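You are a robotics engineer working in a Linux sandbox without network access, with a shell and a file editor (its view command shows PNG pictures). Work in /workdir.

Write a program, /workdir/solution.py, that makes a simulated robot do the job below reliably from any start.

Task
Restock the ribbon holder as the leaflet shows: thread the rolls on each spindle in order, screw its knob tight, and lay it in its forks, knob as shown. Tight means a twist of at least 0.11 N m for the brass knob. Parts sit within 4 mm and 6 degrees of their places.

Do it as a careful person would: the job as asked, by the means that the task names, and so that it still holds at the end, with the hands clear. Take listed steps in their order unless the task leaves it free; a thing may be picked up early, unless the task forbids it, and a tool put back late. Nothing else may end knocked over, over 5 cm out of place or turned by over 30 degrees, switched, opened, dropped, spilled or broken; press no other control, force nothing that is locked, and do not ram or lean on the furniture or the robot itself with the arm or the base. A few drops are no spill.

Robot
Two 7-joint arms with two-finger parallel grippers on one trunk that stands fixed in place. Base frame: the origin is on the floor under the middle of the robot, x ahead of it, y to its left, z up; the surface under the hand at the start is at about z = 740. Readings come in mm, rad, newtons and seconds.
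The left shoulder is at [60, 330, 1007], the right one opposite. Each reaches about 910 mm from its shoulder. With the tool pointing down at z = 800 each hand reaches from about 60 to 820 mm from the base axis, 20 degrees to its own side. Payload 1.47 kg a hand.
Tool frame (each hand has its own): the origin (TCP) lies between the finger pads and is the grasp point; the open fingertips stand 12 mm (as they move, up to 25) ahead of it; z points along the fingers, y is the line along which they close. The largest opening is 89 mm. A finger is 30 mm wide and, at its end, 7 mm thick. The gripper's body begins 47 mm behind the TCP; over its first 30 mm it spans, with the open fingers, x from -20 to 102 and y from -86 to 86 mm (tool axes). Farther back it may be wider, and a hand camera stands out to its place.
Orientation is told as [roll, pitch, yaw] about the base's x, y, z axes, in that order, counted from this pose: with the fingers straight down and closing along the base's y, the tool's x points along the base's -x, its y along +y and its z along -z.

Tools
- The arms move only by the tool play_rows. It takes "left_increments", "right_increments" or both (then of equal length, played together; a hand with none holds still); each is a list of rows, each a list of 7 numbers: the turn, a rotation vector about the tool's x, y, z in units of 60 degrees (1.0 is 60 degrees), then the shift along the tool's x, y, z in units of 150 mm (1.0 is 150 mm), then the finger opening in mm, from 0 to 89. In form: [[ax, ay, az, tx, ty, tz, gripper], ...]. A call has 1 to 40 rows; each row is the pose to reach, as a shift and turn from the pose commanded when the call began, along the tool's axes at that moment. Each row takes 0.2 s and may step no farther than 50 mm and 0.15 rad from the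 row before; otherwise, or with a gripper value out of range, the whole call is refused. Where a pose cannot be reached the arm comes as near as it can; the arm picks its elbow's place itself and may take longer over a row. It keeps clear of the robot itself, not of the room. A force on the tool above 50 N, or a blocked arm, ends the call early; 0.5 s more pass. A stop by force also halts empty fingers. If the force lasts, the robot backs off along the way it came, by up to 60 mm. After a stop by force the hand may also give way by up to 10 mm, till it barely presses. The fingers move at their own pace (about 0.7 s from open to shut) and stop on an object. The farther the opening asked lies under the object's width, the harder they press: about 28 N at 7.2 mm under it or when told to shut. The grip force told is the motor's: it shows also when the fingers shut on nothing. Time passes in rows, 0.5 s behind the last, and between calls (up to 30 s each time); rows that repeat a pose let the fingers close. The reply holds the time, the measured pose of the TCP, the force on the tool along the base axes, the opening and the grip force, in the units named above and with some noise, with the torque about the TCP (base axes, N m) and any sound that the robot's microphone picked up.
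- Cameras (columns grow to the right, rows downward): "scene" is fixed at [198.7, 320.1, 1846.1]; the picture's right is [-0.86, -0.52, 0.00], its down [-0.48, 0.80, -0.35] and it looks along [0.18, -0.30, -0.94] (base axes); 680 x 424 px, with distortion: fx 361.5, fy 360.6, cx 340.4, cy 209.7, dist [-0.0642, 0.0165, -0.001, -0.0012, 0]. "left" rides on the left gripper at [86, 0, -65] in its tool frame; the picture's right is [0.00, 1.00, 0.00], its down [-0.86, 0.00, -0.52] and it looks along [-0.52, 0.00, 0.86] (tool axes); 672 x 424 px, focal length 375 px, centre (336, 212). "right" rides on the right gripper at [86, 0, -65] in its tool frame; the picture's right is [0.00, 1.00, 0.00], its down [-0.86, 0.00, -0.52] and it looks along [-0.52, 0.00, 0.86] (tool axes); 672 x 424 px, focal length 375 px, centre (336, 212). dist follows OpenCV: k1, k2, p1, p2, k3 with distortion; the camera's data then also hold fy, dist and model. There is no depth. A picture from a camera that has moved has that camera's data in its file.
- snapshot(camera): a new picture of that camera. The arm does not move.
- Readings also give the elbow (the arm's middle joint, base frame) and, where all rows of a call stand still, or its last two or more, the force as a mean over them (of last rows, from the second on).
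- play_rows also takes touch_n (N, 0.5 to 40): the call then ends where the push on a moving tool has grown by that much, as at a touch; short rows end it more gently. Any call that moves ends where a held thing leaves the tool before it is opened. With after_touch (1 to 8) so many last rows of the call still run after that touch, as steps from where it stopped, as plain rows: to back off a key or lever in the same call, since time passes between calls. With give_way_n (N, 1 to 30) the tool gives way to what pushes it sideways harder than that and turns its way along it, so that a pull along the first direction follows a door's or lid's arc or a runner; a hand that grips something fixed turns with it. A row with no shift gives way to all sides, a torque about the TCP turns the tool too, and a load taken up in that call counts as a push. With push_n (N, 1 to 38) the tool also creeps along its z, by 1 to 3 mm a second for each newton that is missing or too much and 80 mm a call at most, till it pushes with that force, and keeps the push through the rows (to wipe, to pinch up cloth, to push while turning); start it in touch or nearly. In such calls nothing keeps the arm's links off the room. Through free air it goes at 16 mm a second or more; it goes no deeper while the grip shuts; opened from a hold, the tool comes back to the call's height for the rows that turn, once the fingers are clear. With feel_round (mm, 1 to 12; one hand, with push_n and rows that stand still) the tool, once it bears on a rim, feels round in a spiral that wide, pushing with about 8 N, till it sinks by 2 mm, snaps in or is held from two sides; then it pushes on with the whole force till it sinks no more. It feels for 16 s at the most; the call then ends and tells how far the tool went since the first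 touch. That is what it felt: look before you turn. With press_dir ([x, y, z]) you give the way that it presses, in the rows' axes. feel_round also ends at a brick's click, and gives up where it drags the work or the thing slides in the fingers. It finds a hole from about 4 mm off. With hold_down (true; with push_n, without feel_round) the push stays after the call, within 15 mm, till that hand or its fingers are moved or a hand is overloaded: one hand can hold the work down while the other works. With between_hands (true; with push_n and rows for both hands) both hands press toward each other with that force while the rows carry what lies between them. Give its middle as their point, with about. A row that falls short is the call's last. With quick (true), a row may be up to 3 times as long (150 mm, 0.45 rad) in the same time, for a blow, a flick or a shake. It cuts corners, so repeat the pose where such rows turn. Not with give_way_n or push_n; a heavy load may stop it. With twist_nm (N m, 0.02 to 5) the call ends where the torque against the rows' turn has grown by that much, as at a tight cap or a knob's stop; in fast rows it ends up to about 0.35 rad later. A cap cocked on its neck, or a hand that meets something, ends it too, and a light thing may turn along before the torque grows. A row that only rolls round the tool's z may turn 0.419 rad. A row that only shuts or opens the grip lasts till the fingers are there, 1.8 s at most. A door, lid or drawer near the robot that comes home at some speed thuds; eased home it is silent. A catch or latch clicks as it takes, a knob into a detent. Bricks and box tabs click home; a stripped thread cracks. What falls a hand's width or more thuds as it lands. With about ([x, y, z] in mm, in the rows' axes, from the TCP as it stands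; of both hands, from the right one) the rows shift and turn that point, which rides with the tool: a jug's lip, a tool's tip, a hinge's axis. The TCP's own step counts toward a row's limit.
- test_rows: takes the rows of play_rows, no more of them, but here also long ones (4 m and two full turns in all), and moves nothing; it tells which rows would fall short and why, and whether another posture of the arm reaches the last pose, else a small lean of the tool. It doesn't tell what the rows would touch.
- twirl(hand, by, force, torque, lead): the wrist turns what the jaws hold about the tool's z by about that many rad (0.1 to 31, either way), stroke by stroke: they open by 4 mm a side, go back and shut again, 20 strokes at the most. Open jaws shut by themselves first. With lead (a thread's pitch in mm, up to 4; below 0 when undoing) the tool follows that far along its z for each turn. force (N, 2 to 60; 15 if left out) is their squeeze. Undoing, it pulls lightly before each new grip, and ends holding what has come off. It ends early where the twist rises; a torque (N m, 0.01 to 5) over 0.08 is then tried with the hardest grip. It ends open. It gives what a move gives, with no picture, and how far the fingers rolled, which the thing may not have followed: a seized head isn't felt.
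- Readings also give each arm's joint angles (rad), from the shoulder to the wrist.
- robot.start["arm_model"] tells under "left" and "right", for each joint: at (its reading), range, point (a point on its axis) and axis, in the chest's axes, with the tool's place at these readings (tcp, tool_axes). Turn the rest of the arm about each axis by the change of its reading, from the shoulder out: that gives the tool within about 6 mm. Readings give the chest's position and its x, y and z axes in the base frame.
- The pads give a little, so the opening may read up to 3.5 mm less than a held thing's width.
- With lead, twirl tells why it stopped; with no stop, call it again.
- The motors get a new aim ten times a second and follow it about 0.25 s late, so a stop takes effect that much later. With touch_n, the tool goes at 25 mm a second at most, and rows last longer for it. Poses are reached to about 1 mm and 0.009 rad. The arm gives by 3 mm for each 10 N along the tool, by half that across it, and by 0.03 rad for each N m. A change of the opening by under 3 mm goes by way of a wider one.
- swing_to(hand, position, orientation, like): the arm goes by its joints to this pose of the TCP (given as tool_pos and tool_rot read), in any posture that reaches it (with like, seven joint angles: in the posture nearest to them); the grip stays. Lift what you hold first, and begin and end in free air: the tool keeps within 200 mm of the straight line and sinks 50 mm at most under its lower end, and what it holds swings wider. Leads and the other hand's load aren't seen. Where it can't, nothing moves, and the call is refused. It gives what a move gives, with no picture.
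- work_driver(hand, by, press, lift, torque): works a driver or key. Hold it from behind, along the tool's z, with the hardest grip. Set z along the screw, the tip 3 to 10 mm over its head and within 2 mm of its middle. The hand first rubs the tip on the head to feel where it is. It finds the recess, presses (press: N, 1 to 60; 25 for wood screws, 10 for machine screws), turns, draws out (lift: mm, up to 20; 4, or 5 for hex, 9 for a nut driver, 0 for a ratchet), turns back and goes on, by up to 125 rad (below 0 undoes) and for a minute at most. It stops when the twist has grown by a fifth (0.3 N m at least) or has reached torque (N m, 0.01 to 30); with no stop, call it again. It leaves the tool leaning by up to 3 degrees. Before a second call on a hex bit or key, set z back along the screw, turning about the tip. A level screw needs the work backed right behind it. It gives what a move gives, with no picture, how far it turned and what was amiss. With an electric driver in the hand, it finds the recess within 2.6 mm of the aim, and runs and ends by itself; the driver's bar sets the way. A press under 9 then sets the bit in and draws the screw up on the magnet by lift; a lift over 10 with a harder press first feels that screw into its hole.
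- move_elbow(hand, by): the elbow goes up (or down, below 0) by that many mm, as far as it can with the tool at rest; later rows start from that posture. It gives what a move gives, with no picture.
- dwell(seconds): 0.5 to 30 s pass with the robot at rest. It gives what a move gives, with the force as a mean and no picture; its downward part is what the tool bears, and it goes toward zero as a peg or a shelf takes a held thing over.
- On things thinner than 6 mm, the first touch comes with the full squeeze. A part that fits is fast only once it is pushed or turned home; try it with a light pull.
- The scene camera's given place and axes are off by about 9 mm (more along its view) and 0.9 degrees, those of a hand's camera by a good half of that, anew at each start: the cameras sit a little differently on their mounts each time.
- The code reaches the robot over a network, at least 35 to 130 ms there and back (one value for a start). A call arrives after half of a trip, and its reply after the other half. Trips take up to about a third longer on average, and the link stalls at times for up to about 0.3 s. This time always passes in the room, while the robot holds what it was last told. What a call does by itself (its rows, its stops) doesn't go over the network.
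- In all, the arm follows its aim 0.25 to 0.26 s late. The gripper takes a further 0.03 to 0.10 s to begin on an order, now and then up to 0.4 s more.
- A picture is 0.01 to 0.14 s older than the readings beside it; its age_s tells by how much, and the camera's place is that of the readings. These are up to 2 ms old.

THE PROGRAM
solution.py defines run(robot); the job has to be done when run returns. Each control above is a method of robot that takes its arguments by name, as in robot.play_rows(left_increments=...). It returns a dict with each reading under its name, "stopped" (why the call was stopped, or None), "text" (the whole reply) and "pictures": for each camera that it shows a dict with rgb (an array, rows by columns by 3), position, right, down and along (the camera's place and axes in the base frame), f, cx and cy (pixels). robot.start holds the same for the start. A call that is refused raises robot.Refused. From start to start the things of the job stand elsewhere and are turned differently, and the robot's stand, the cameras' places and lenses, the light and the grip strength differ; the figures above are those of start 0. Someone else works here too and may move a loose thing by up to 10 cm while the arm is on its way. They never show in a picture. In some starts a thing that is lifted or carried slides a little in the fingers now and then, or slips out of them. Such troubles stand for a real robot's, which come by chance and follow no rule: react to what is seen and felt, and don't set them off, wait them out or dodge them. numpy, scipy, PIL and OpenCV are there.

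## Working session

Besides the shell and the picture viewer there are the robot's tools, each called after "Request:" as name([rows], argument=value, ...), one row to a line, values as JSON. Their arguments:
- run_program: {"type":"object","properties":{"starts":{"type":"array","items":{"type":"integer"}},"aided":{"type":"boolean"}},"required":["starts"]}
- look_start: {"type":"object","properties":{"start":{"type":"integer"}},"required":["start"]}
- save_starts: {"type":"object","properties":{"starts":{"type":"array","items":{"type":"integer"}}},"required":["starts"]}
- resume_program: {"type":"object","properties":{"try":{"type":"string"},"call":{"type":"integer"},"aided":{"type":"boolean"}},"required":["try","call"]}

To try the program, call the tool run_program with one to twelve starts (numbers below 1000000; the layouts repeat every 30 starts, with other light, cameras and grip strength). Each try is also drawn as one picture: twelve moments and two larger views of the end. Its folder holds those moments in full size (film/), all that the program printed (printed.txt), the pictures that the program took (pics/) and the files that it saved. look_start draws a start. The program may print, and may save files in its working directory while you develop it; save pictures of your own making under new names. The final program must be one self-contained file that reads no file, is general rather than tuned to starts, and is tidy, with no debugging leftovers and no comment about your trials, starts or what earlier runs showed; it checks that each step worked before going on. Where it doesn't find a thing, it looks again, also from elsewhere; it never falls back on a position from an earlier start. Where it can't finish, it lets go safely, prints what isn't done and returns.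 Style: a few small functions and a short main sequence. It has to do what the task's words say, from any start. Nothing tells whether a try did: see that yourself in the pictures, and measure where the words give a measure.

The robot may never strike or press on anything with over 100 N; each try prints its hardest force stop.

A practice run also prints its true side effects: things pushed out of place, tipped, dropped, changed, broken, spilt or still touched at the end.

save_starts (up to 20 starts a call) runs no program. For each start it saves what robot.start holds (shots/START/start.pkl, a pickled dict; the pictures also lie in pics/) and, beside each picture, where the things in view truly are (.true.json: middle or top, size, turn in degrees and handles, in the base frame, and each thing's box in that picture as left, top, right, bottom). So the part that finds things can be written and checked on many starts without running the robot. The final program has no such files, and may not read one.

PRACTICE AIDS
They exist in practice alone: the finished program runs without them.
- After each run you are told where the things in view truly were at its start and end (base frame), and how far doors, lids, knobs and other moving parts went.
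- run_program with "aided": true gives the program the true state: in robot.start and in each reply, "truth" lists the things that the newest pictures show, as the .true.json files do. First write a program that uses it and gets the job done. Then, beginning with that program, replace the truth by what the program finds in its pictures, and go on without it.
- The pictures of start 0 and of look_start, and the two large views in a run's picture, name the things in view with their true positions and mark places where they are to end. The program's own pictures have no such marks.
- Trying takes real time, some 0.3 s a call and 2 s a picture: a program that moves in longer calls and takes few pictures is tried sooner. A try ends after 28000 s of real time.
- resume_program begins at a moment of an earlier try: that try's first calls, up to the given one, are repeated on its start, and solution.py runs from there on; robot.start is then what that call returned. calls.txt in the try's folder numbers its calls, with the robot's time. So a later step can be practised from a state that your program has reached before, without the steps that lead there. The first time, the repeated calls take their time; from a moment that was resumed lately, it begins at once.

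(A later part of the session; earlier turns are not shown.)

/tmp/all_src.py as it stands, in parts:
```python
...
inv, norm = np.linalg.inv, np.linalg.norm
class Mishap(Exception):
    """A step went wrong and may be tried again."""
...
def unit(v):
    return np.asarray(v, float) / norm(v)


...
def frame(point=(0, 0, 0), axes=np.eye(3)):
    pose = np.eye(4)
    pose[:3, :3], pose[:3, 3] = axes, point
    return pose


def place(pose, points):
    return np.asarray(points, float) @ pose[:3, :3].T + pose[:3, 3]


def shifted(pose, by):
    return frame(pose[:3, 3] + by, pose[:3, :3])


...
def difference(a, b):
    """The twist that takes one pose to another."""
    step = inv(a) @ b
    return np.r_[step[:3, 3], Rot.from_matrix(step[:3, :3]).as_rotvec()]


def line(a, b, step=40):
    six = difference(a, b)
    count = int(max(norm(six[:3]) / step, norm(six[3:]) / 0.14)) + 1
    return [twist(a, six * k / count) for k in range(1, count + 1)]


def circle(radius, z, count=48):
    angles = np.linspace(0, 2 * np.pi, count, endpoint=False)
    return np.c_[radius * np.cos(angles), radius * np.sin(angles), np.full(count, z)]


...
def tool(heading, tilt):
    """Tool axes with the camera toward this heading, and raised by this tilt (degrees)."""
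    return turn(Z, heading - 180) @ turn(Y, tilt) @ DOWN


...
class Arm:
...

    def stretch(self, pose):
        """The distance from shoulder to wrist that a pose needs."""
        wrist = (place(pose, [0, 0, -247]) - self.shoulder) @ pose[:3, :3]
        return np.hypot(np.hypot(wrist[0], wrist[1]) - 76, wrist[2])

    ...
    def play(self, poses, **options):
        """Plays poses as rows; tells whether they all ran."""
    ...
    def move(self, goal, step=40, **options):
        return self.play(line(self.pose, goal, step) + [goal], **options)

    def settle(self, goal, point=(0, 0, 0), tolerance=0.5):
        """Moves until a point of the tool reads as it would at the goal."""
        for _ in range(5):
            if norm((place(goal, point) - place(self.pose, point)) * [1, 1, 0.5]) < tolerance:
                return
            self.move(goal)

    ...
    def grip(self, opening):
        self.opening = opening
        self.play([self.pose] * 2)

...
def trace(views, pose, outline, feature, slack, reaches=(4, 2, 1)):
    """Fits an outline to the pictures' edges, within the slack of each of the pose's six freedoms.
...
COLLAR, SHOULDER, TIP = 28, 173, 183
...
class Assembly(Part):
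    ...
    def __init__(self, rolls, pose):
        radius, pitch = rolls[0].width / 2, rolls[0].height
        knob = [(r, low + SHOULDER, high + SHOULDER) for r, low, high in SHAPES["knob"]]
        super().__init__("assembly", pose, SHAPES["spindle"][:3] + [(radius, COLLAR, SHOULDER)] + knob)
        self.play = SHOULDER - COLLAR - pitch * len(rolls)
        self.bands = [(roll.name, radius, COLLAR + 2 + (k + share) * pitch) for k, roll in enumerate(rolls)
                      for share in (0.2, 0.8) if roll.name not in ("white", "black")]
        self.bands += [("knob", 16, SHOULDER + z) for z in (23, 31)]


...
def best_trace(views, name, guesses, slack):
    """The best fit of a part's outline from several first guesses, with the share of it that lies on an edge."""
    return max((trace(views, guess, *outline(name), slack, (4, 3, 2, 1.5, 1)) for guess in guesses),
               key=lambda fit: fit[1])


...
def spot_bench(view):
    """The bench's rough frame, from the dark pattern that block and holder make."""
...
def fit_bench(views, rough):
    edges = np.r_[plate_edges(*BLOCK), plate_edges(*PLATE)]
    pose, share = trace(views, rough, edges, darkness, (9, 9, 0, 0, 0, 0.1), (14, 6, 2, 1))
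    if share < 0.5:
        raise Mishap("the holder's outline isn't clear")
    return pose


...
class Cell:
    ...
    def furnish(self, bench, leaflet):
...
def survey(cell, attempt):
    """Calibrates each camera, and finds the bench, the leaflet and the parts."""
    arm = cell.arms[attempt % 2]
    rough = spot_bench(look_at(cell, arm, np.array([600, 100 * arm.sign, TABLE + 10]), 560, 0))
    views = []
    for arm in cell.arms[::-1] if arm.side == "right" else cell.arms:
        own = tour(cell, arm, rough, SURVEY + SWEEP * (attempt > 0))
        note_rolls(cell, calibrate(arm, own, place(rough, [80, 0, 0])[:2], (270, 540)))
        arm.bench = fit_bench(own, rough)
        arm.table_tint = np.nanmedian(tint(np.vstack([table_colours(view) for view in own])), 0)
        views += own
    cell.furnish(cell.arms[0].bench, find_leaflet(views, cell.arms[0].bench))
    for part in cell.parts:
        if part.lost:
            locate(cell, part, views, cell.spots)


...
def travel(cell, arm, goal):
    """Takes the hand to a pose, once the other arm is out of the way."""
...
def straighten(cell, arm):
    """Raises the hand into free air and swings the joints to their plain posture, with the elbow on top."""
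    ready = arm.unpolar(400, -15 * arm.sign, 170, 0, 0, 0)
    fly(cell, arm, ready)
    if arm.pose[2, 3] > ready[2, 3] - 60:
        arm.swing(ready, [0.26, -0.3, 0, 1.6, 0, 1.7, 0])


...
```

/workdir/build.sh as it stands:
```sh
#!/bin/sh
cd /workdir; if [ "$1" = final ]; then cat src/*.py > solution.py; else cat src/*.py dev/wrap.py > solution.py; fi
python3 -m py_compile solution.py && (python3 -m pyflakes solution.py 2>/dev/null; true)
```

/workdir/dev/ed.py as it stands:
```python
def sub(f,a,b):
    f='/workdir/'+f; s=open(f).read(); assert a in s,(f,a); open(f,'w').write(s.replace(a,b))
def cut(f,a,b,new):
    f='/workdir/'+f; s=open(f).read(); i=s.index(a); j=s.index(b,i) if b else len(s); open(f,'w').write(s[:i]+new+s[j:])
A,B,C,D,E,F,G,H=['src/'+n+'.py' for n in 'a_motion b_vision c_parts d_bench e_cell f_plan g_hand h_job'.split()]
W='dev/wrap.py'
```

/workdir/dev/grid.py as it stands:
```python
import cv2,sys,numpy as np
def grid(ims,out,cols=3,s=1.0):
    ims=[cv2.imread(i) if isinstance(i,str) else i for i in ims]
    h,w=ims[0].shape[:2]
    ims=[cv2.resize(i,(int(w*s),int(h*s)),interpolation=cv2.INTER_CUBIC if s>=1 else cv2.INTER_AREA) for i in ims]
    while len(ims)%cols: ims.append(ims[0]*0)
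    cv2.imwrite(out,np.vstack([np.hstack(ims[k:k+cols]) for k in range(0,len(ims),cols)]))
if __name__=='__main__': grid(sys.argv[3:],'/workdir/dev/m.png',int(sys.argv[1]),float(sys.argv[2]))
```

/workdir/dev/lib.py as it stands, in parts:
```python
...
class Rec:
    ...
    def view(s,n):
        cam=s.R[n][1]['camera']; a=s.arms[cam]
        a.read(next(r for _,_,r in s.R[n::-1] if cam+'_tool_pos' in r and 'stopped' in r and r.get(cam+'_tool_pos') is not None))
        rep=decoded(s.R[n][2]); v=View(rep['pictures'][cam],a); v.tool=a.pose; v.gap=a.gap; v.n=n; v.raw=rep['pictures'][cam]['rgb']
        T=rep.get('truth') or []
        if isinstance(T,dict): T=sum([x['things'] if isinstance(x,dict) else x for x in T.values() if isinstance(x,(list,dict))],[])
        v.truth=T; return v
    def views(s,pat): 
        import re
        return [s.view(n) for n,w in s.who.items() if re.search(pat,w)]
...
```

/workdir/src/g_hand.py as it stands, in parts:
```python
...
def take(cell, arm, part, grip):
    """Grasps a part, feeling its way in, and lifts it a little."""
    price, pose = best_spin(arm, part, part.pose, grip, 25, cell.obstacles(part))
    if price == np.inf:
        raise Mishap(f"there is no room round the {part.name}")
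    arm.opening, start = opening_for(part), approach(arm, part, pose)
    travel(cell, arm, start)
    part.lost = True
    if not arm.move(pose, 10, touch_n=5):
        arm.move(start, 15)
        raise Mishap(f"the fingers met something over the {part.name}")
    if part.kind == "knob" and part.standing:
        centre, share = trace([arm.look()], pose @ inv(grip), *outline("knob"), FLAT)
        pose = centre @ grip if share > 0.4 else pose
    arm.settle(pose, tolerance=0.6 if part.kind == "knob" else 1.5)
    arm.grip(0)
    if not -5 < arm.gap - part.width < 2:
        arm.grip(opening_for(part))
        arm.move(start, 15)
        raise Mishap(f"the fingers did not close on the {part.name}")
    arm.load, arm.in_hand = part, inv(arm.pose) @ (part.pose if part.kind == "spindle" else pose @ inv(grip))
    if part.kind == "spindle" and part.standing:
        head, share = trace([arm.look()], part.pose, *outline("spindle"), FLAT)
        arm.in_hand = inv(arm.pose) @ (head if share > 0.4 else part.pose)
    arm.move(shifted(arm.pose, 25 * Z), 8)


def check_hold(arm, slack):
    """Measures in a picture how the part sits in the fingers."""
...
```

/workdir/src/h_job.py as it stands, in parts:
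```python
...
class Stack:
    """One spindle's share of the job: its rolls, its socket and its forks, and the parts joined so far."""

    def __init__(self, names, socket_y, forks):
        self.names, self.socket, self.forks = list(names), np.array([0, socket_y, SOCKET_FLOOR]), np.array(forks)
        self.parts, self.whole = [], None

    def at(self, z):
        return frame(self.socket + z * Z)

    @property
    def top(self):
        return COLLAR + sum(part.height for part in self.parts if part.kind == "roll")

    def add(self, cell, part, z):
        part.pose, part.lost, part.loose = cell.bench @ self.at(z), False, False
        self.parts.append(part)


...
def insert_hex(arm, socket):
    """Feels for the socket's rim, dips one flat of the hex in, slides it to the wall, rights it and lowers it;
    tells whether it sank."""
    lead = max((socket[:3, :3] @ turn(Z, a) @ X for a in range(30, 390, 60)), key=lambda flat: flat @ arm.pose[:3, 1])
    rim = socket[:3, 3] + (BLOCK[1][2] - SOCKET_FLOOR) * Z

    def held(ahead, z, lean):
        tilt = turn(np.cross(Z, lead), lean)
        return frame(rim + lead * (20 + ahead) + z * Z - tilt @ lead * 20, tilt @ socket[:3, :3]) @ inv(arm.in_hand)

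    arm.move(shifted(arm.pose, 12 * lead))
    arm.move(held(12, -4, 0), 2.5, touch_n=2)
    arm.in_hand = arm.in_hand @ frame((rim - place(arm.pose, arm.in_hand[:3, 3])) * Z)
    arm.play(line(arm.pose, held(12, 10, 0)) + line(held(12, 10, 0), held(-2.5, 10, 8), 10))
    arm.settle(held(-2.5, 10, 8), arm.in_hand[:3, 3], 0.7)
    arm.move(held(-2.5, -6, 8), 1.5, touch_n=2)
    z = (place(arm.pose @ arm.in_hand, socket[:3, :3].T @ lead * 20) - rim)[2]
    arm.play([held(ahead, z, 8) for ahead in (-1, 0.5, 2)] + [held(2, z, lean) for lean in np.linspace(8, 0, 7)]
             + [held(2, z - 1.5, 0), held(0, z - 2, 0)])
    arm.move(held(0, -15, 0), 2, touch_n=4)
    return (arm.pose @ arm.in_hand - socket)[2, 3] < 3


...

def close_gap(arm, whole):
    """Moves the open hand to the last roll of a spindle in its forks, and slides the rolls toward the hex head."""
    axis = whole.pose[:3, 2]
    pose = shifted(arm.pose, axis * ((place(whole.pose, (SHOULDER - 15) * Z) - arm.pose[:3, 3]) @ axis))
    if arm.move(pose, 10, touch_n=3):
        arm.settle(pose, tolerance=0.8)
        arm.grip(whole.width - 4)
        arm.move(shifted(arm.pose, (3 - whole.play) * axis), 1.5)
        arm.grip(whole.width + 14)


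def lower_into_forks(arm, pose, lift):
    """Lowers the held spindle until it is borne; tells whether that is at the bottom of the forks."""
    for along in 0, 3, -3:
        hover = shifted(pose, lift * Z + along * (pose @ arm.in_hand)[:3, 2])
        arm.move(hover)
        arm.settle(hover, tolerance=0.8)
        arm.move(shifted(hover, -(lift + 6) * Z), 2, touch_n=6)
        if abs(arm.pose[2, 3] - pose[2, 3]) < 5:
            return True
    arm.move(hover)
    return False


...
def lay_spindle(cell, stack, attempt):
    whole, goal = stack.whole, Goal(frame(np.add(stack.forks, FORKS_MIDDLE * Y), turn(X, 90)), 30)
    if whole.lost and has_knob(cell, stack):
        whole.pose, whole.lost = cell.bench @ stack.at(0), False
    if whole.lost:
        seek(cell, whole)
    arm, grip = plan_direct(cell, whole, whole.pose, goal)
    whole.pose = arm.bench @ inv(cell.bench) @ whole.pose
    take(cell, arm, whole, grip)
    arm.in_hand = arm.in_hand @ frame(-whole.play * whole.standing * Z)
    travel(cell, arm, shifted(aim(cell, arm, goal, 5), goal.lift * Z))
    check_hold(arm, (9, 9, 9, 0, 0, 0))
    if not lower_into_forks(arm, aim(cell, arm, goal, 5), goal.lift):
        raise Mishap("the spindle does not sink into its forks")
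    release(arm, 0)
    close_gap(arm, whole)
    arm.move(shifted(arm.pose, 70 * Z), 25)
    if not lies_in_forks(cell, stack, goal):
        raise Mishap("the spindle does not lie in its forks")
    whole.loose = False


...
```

```bash
cd /workdir && for r in runs/019* runs/020*; do echo $(basename $r) swing: $(grep -h "swing<" $r/log.txt | awk '{print $1 $3}' | tr '\n' ' ') short: $(grep -h "out of reach\|short\|as far as" $r/log.txt | awk '{print $1 $3 ":" substr($4,1,22)}' | head -5| tr '\n' ' '); done; for r in runs/019* runs/020*; do grep -h "grip<take<lay\|release<lay_spindle 2" $r/log.txt | grep -v "move<" | sed 's/.* \([lr]\) grip<\([a-z]*\).* 2 \(\[[^]]*\]\).* q \(\[[^]]*\]\).*/\1 \3 \4/' | tr -d ' ' | tr '\n' ' '; echo; done
```

```text
019_start34 swing: 24r 46l 111l short:
019_start45 swing: 292r short:
019_start50 swing: 264r short:
019_start54 swing: 5l 26r 103l 270r short:
019_start56 swing: 13l 231r 337l short:
019_start68 swing: 184l short:
019_start69 swing: 13l 293r 348l short:
019_start72 swing: 13l short:
020_start60 swing: 13l 95l short:
020_start61 swing: 13l 253l 284r 328r short: 242l:move<close_gap<lay_spi 243l:move<settle<close_gap< 244l:move<settle<close_gap< 245l:move<settle<close_gap< 246l:move<settle<close_gap<
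020_start62 swing: 89l 270r 401l short:
020_start63 swing: 329l short:
020_start65 swing: short:
020_start66 swing: 13l 177l short:
020_start67 swing: short:
020_start74 swing: 24r 100l 313l short:
020_start76 swing: 13l 127l 339l short:
020_start77 swing: 13l 232r short:
020_start78 swing: short:
020_start79 swing: short:
l[615.0,124.3,841.7][1.0,1.3,-0.7,2.2,0.3,-1.5,0.7] l[729.9,62.5,801.2][0.1,0.9,0.4,1.2,-0.6,0.8,-0.9] l[615.9,13.9,842.7][0.6,0.6,0.0,2.2,-2.9,1.3,3.0] l[810.3,63.4,839.8][0.1,1.0,0.4,1.1,-0.9,0.6,-0.6] l[809.4,68.6,835.1][0.1,1.0,0.4,1.1,-0.8,0.6,-0.8] l[810.5,65.7,860.9][0.2,1.0,0.4,1.1,-0.9,0.6,-0.7] 
l[568.9,129.6,845.0][-0.0,0.5,0.0,2.2,1.8,1.3,-2.7] l[678.6,60.1,802.3][0.6,0.8,-0.2,1.3,-0.1,0.9,-1.0] l[566.2,13.1,846.2][0.7,0.5,0.2,2.2,-2.2,1.2,2.7] l[758.3,62.4,840.3][0.3,0.9,0.2,1.3,-1.0,0.7,-0.4] 
l[568.3,181.4,845.7][-0.1,0.5,-0.0,2.2,1.7,1.3,-2.7] l[680.8,108.5,805.6][0.6,0.8,-0.2,1.5,-0.1,0.8,-1.1] l[564.2,65.6,843.3][0.7,0.6,0.1,2.2,-2.1,1.5,2.9] l[759.7,114.5,841.1][0.0,0.9,0.4,1.3,-0.6,0.8,-0.9] 
l[519.7,231.7,845.7][-0.1,0.5,-0.2,2.2,1.4,1.5,-2.7] l[632.4,160.6,803.3][0.5,0.7,-0.2,1.5,-0.0,1.1,-1.2] l[516.9,112.5,847.4][0.5,0.5,0.4,2.2,-1.7,1.5,2.7] l[709.7,160.8,839.2][-0.1,0.8,0.5,1.4,-0.7,1.0,-0.9] 
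l[421.0,131.6,845.2][0.2,0.5,-0.3,2.3,1.3,1.6,-2.8] l[529.0,60.5,803.0][0.7,0.5,-0.1,1.8,-0.1,0.9,-0.9] l[414.6,14.3,847.3][0.5,0.7,0.8,2.3,-1.7,1.8,2.7] l[608.7,60.1,844.6][-0.2,0.9,1.1,1.5,-1.0,1.3,-0.5] 
l[513.0,23.3,841.1][0.7,0.6,0.3,2.2,-2.0,1.6,2.8] l[629.1,-34.6,803.7][0.2,0.9,0.5,1.4,-0.6,0.9,-0.6] r[517.6,-83.4,845.4][0.7,0.6,0.3,2.2,-1.7,1.5,2.7] r[709.6,-35.7,839.9][0.1,0.8,0.4,1.4,-0.3,0.7,2.1] 
l[519.0,180.8,846.0][-0.0,0.5,-0.2,2.2,1.5,1.5,-2.7] l[632.4,108.8,803.8][0.6,0.7,-0.2,1.5,-0.0,1.0,-1.1] l[520.2,70.0,845.8][-0.0,0.5,0.2,2.2,1.7,1.2,-2.7] l[710.8,111.1,841.2][0.5,0.8,-0.1,1.4,-0.2,0.8,-1.0] l[710.4,121.9,833.4][0.5,0.8,-0.2,1.4,0.2,0.8,-1.3] l[710.8,122.1,838.3][0.5,0.7,-0.2,1.5,0.1,0.7,-1.3] 
l[469.4,180.8,845.7][0.0,0.5,-0.3,2.2,1.4,1.6,-2.8] l[580.4,108.8,803.7][0.6,0.6,-0.2,1.6,-0.0,1.0,-1.1] l[464.5,62.1,847.2][0.6,0.6,0.5,2.2,-1.6,1.7,2.7] l[658.2,109.8,841.3][-0.1,0.8,0.7,1.5,-0.8,1.1,-0.7] 
l[421.9,82.1,844.7][0.2,0.5,-0.2,2.3,1.4,1.5,-2.8] l[530.2,12.7,803.6][0.7,0.6,-0.1,1.6,-0.0,1.1,-1.0] l[413.8,-35.8,845.9][1.1,0.5,0.2,2.2,-1.7,1.4,2.7] l[610.5,13.7,841.9][0.4,0.7,0.3,1.5,-0.5,1.0,-0.7] 
l[471.0,83.0,845.8][2.1,-0.9,-2.0,2.3,1.0,0.7,-2.5] l[580.3,11.6,803.1][3.0,-1.2,-1.9,1.4,-1.2,1.5,-0.4] l[467.4,-34.2,845.7][0.6,0.6,0.6,2.2,-1.9,1.6,2.6] l[659.0,13.5,839.3][0.1,0.8,0.7,1.4,-1.0,1.0,-0.4] 
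l[519.4,179.9,846.6][-0.1,0.5,-0.1,2.2,1.5,1.5,-2.7] l[630.7,110.8,802.4][0.5,0.7,-0.1,1.5,-0.1,1.0,-1.1] l[515.7,62.1,845.2][-1.2,-0.9,2.1,2.2,-1.4,0.7,2.7] l[709.2,112.6,841.2][-2.4,-0.8,2.6,1.4,0.1,0.8,-1.2] 
l[567.4,131.1,846.0][-0.0,0.5,-0.0,2.2,1.8,1.3,-2.7] l[680.0,60.4,803.4][0.6,0.9,-0.2,1.3,-0.1,0.9,-1.0] l[567.9,20.5,846.4][-0.0,0.5,0.3,2.2,2.3,1.0,-2.9] l[758.6,63.0,842.3][0.9,1.0,-0.7,1.4,0.1,0.5,-1.0] 
l[470.2,30.8,845.7][0.2,0.5,0.0,2.3,1.7,1.3,-2.7] l[581.5,-40.4,803.5][0.8,0.8,-0.1,1.4,-0.1,1.0,-0.8] r[469.7,-91.2,845.9][0.1,0.5,-0.1,2.3,1.5,1.4,-2.7] r[658.7,-37.9,844.2][0.7,0.7,-0.4,1.5,0.5,0.9,1.7] 
l[419.6,129.9,845.1][0.2,0.5,-0.3,2.3,1.3,1.6,-2.8] l[532.3,60.1,801.0][0.7,0.6,-0.1,1.7,-0.0,1.0,-1.0] l[415.0,12.7,845.7][0.6,0.6,0.7,2.2,-1.7,1.7,2.7] l[483.1,-93.9,842.3][0.3,0.6,0.7,2.3,-2.6,1.3,2.6] l[610.7,64.1,840.8][-0.0,0.8,0.8,1.4,-0.8,1.3,-0.7] 

l[569.0,182.2,846.4][-0.1,0.5,-0.1,2.2,1.7,1.4,-2.7] l[678.9,110.7,804.0][0.6,0.8,-0.2,1.5,-0.1,0.8,-1.1] l[569.0,70.8,842.6][-0.2,0.7,0.3,2.2,1.9,1.3,-2.9] l[758.1,116.7,842.6][0.5,0.8,-0.2,1.3,0.1,0.7,-1.3] 
l[470.4,130.0,845.7][0.1,0.5,-0.2,2.3,1.5,1.5,-2.8] l[581.4,60.7,803.1][0.6,0.7,-0.1,1.6,-0.1,1.0,-1.0] l[470.0,19.9,844.9][0.0,0.5,0.2,2.3,1.7,1.3,-2.7] l[661.6,62.9,842.5][0.5,0.7,-0.0,1.4,-0.3,1.0,-0.9] 
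l[469.2,130.0,846.7][0.1,0.5,-0.2,2.3,1.5,1.5,-2.7] l[581.4,60.3,803.1][0.6,0.7,-0.1,1.5,-0.0,1.1,-1.1] l[465.2,11.7,845.8][1.0,0.5,0.2,2.2,-1.6,1.4,2.7] l[658.7,62.7,842.4][0.3,0.7,0.3,1.5,-0.6,0.9,-0.7] 
l[520.9,80.7,846.2][0.1,0.5,-0.0,2.2,1.7,1.3,-2.7] l[630.8,9.6,802.9][0.7,0.8,-0.2,1.4,-0.1,0.9,-0.9] r[515.0,-32.7,845.8][0.6,0.6,0.4,2.2,-1.8,1.5,2.7] r[707.2,11.6,841.2][0.1,0.9,0.6,1.4,-0.7,0.7,2.4] 
l[519.9,30.3,842.7][0.0,0.6,0.1,2.2,1.8,1.4,-2.8] l[631.1,-36.2,804.5][0.7,0.8,-0.2,1.4,0.0,0.8,-1.0] r[519.3,-91.6,845.6][0.0,0.5,0.0,2.2,1.7,1.3,-2.7] r[707.8,-38.6,842.5][0.7,0.8,-0.4,1.4,0.5,0.7,1.7] 
```

```bash
cd /workdir/dev && cat > /tmp/e2.py <<'E'
from ed import *
sub(D,'''    pose, share = trace(views, rough, edges, darkness, (9, 9, 0, 0, 0, 0.1), (14, 6, 2, 1))
''','''    fits = [trace(views, shifted(rough, offset), edges, darkness, (9, 9, 0, 0, 0, 0.1), (14, 6, 2, 1))
            for offset in [0 * X, *circle(15, 0, 6)]]
    pose, share = max(fits, key=lambda fit: fit[1])
''')
sub(E,'''    cell.furnish(cell.arms[0].bench''','''    if norm(difference(cell.arms[0].bench, cell.arms[1].bench)[:3]) > 5:
        raise Mishap("the cameras disagree on the holder's place")
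    cell.furnish(cell.arms[0].bench''')
sub(G,'''    travel(cell, arm, start)
    part.lost = True
''','''    travel(cell, arm, start)
    if arm.flipped:
        straighten(cell, arm)
        travel(cell, arm, start)
    part.lost = True
''')
sub(A,'''    def stretch(self''','''    @property
    def flipped(self):
        """Whether the shoulder has turned over, which leaves it little of its range."""
        return abs(self.joints[2]) > 1.6

    def stretch(self''')
cut(H,'def close_gap','def lower_into_forks','''def close_gap(arm, whole):
    """Moves the open hand to the last roll of a spindle in its forks, and slides the rolls toward the hex head."""
    axis = whole.pose[:3, 2]
    pose = shifted(arm.pose, axis * ((place(whole.pose, (SHOULDER - 15) * Z) - arm.pose[:3, 3]) @ axis))
    if not arm.move(pose, 10, touch_n=4) or norm((arm.pose - pose)[:3, 3]) > 6:
        raise Mishap("the fingers did not get to the last roll")
    arm.settle(pose, tolerance=0.8)
    arm.grip(whole.width - 4)
    arm.move(shifted(arm.pose, (1.5 - whole.gap) * axis), 1.5)
    arm.grip(whole.width + 14)
    whole.gap = 0


''')
sub(H,'''-(lift + 6) * Z), 2, touch_n=6)
        if abs(arm.pose[2, 3] - pose[2, 3]) < 5:''','''-(lift + 10) * Z), 2, touch_n=6)
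        if arm.pose[2, 3] < pose[2, 3] + 8:''')
sub(H,'''    arm.in_hand = arm.in_hand @ frame(-whole.play * whole.standing * Z)
''','''    if whole.standing:  # lifted by a roll, the spindle sinks until its knob bears on the rolls
        arm.in_hand, whole.gap = arm.in_hand @ frame(-whole.play * Z), whole.play
''')
sub(H,"check_hold(arm, (9, 9, 9, 0, 0, 0))","check_hold(arm, (0.5, 0.5, 9, 0, 0, 0))")
sub(H,'''    close_gap(arm, whole)
''','''    if whole.gap:
        close_gap(arm, whole)
''')
sub(C,"self.play = SHOULDER - COLLAR - pitch * len(rolls)","self.play, self.gap = SHOULDER - COLLAR - pitch * len(rolls), 0")
cut(H,"    arm.play(line(arm.pose, held(12, 10, 0))","    arm.move(held(0, -15",'''    arm.play(line(arm.pose, held(12, 10, 0)) + line(held(12, 10, 0), held(-5, 8, 11), 10))
    arm.settle(held(-5, 8, 11), arm.in_hand[:3, 3], 1)
    arm.move(held(-5, -6, 11), 1.5, touch_n=2)
    z = (place(arm.pose @ arm.in_hand, socket[:3, :3].T @ lead * 20) - rim)[2]
    arm.play([held(ahead, z, 11) for ahead in np.linspace(-3.5, 2, 5)]
             + [held(2, z, lean) for lean in np.linspace(11, 0, 9)] + [held(2, z - 1.5, 0), held(0, z - 2, 0)])
''')
E
PYTHONPATH=. python3 /tmp/e2.py; cd .. && ./build.sh; cd dev; cat > y4.py <<'E'
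from lib import *
import time
for run in ['020_start67','020_start61','020_start79','019_start34','019_start69']:
    r=Rec(run); V=[r.view(n) for n,w in r.who.items() if 'survey' in w][:11]
    m=V[0].arm.mount; V[0].arm.mount=np.zeros(6); B=spot_bench(V[0]); V[0].arm.mount=m
    for a in r.arms.values():
        t=time.time(); print(run,B[:2,3],fit_bench([v for v in V[1:] if v.arm is a],B)[:2,3],round(time.time()-t,1))
for d in sorted(glob.glob('/workdir/runs/0[12][90]_start*')):
    if '010_' in d: continue
    run=os.path.basename(d); r=Rec(run)
    for v in r.views('check_hold<lay'):
        l=next(r.log[i+1] for i,x in enumerate(r.log) if x.startswith(f'{v.n} snap'))
        at=np.array(l.split('at [')[1].rstrip(']').split(),float); dd=np.array(l.split('[')[1].split(']')[0].split(),float)[:3]
        K=[t for t in v.truth if 'knob' in t['name'] and t['centre'][2]>800 and abs(t['centre'][0]-v.tool[0,3])<25]
        # frame: z along -y, x toward the fingers' direction
        x=-unit(v.tool[:3,2]*[1,0,1]); ax=-Y
        best=None
        for s in (1,-1):
            R=np.c_[s*x,np.cross(ax,s*x),ax]
            if best is None or (R@dd)[2]*np.sign(dd[0])<0: best=R
        held=frame(at-best@dd,best)
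        out=[]
        for sl in (9,2,.5):
            p,sh=best_trace([v],'assembly',[held@frame(k*Z) for k in (0,-3,3,-6,-9,-12)],(sl,sl,9,0,0,0))
            out.append((place(p,189.5*Z)-(K[0]['centre'] if K else 0),round(float(sh),2)))
        print(run,v.n,*[f'{a} {b}' for a,b in out])
E
python3 y4.py
```

```text
020_start67 [568.   2.] [569.  19.] 0.4
020_start67 [568.   2.] [570.4  19.2] 0.4
020_start61 [472.  22.] [471.4  21.3] 0.5
020_start61 [472.  22.] [469.9  20. ] 0.5
020_start79 [524. -34.] [520.8 -30.5] 0.4
020_start79 [524. -34.] [520.  -30.6] 0.4
019_start34 [616.  66.] [620.   67.2] 0.4
019_start34 [616.  66.] [621.1  69.8] 0.4
019_start69 [524. 118.] [520.6 119.8] 0.4
019_start69 [524. 118.] [520.5 118.8] 0.4
019_start34 234 [-0.7 -0.7 -0.9] 0.81 [-0.7 -0.7 -0.9] 0.81 [-0.6 -0.7 -0.9] 0.81
019_start34 390 [-1.6 -1.5  0.8] 0.75 [-0.3 -0.6 -1.3] 0.67 [ 1.3 -0.5 -1.3] 0.62
019_start34 415 [-0.3 -1.3 -0.3] 0.65 [-1.6 -1.7  0.9] 0.58 [-4.4 -1.4 -1.4] 0.33
019_start45 248 [ 0.5  0.4 -0.3] 0.75 [ 0.5  0.4 -0.3] 0.75 [ 0.9  1.  -4.4] 0.83
019_start45 369 [-0.  -0.7  0. ] 0.77 [-0.1 -0.7  0. ] 0.77 [-0.7 -0.9  0.3] 0.79
019_start50 221 [-0.1  1.2 -0.1] 0.81 [-0.1  1.2 -0.1] 0.85 [-0.1  1.   0.2] 0.83
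019_start50 335 [-2.   0.1  1.9] 0.83 [-1.   0.4 -0.3] 0.79 [-1.   1.8 -1.7] 0.62
019_start54 221 [ 1.1 -0.3 -0.4] 0.81 [ 1.1 -0.4 -0.4] 0.81 [ 1.2 -0.9  0.4] 0.81
019_start54 348 [ 0.8 -1.4  0. ] 0.81 [ 0.8 -1.3 -0.1] 0.81 [ 0.8 -0.6 -3.1] 0.48
019_start56 201 [-0.4  0.7 -0.6] 0.81 [-0.4  0.6 -0.5] 0.81 [-1.2 -2.6  3.9] 0.56
019_start56 324 [-0.1 -2.9 -0.1] 0.56 [-0.3  0.1 -0.1] 0.85 [-0.4 -0.1 -0.1] 0.9
019_start68 255 [ 0.2 -0.4 -2.2] 0.81 [ 0.1 -0.7 -1.5] 0.83 [-0.6 -1.3  0.7] 0.6
019_start68 390 [ 0.3 -0.7  0.6] 0.85 [ 0.3 -0.8  0.7] 0.85 [ 0.2 -0.9  0.9] 0.85
019_start69 245 [ 0.4  2.3 -3. ] 0.88 [ 0.4  2.3 -3. ] 0.88 [ 0.8  1.2 -1.2] 0.9
019_start69 377 [ 0.8  2.5 -6.2] 0.79 [ 0.6  2.4 -5.6] 0.81 [ 0.3  1.4 -4.9] 0.75
019_start69 398 [ 0.9  2.3 -4.4] 0.58 [ 0.8  1.9 -2.6] 0.54 [ 0.6  4.5 -2.1] 0.29
019_start72 313 [-0.2  1.4 -0.7] 0.88 [-0.2  1.3 -0.6] 0.88 [0.2 0.4 0.8] 0.92
019_start72 440 [ 0.7  1.3 -4. ] 0.62 [-0.2  0.7 -0.2] 0.79 [-0.4  0.4  0.6] 0.75
020_start60 220 [ 0.1 -0.2 -2.2] 0.81 [ 0.1 -0.3 -2.1] 0.81 [ 0.3 -2.2  0.7] 0.73
020_start60 373 [ 0.7 -1.6  0.5] 0.81 [ 0.7 -1.6  0.7] 0.81 [ 0.9 -1.8  1.2] 0.77
020_start61 236 [ 0.8  1.8 -1.7] 0.81 [ 0.8  1.8 -1.6] 0.83 [ 0.7  1.2 -0.8] 0.81
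020_start61 381 [ 2.4  0.9 -3.9] 0.6 [ 0.8  0.1 -0.1] 0.67 [-0.1 -4.1  1.3] 0.56
020_start62 217 [ 0.2  0.3 -0.6] 0.75 [ 0.2  0.3 -0.6] 0.75 [ 0.2  0.3 -0.6] 0.73
020_start62 387 [ 0.4 -0.5 -0.2] 0.75 [ 0.4 -0.6  0. ] 0.81 [-0.3 -1.3  2. ] 0.6
020_start63 236 [-1.1  1.6 -0.3] 0.88 [-1.1  1.6 -0.3] 0.88 [-1.2  1.5 -0.3] 0.88
020_start63 404 [-1.7 -0.   0.9] 0.79 [-1.4  0.2  0.5] 0.81 [-1.5  0.2  0.3] 0.83
020_start65 221 [-0.   0.2 -0.1] 0.88 [-0.   0.2 -0.1] 0.9 [ 0.2 -0.3  0.8] 0.9
020_start65 331 [ 0.9  0.6 -3.2] 0.73 [ 0.3 -3.5  1.6] 0.73 [-0.7 -4.4  3.2] 0.6
020_start66 224 [-0.5 -0.8 -0.4] 0.85 [-0.5 -0.8 -0.4] 0.85 [-0.5 -0.8 -0.5] 0.85
020_start66 354 [-1.5  0.1 -4.6] 0.69 [-1.2 -0.7  0.7] 0.77 [-0.7 -2.1  4.6] 0.42
020_start66 374 [-1.2 -3.4 -0.1] 0.56 [-1.2 -3.4 -0.1] 0.6 [-1.1 -0.4 -0.3] 0.77
020_start74 221 [ 0.8  0.8 -0.2] 0.85 [ 0.7  0.8 -0.2] 0.85 [0.4 0.3 0.6] 0.92
020_start74 360 [ 0.  -0.5  1. ] 0.79 [-0.1 -0.6  1.2] 0.79 [-0.6 -0.7  1.6] 0.79
020_start76 232 [-0.5  0.4  0.4] 0.81 [-0.5  0.3  0.5] 0.81 [-0.5  0.1  0.9] 0.81
020_start76 368 [-0.8 -0.1  1. ] 0.79 [-0.8 -0.1  1.1] 0.79 [-0.5 -0.3  1.5] 0.77
020_start77 202 [ 0.3 -1.5 -0.2] 0.83 [ 0.3 -1.5 -0.2] 0.85 [ 0.4 -1.8  0.4] 0.88
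020_start77 331 [ 1.1 -0.5 -3.8] 0.77 [-0.2 -1.4  0.9] 0.75 [-0.4 -1.6  1.6] 0.77
020_start78 244 [ 0.9  0.7 -1. ] 0.77 [ 0.9  0.7 -1. ] 0.77 [ 0.8  0.5 -0.8] 0.79
020_start78 380 [ 1.4  0.3 -3.2] 0.67 [ 0.4 -0.5 -0.2] 0.73 [ 0.6 -0.3 -0.9] 0.58
020_start79 200 [ 0.1 -1.7 -0.8] 0.81 [ 0.1 -1.9  0.1] 0.77 [-0.8 -2.4  1.8] 0.54
020_start79 323 [ 0.6 -1.7 -3.1] 0.62 [-0.3 -1.6  1. ] 0.65 [-0.5 -1.9  1.9] 0.6
```

```bash
cd /workdir && sed -i 's/check_hold(arm, (0.5, 0.5, 9, 0, 0, 0))/check_hold(arm, (2, 2, 9, 0, 0, 0))/' src/h_job.py && ./build.sh && cat > dev/ok.py <<'E'
# ok.py RUNPREFIX : offsets of the end state from the nominal places, by the last truth seen (aided runs)
from lib import *
for d in sorted(glob.glob(f'/workdir/runs/{sys.argv[1]}*')):
    print(os.path.basename(d),sorted(os.listdir(d)))
    break
E
python3 dev/ok.py 020; head -c 600 runs/020_start60/printed.txt
```

```text
020_start60 ['cal.pkl', 'calls.txt', 'film', 'film.png', 'log.txt', 'pics', 'printed.txt', 'rec.pkl', 'solution.py']
end 391 1046.4
```

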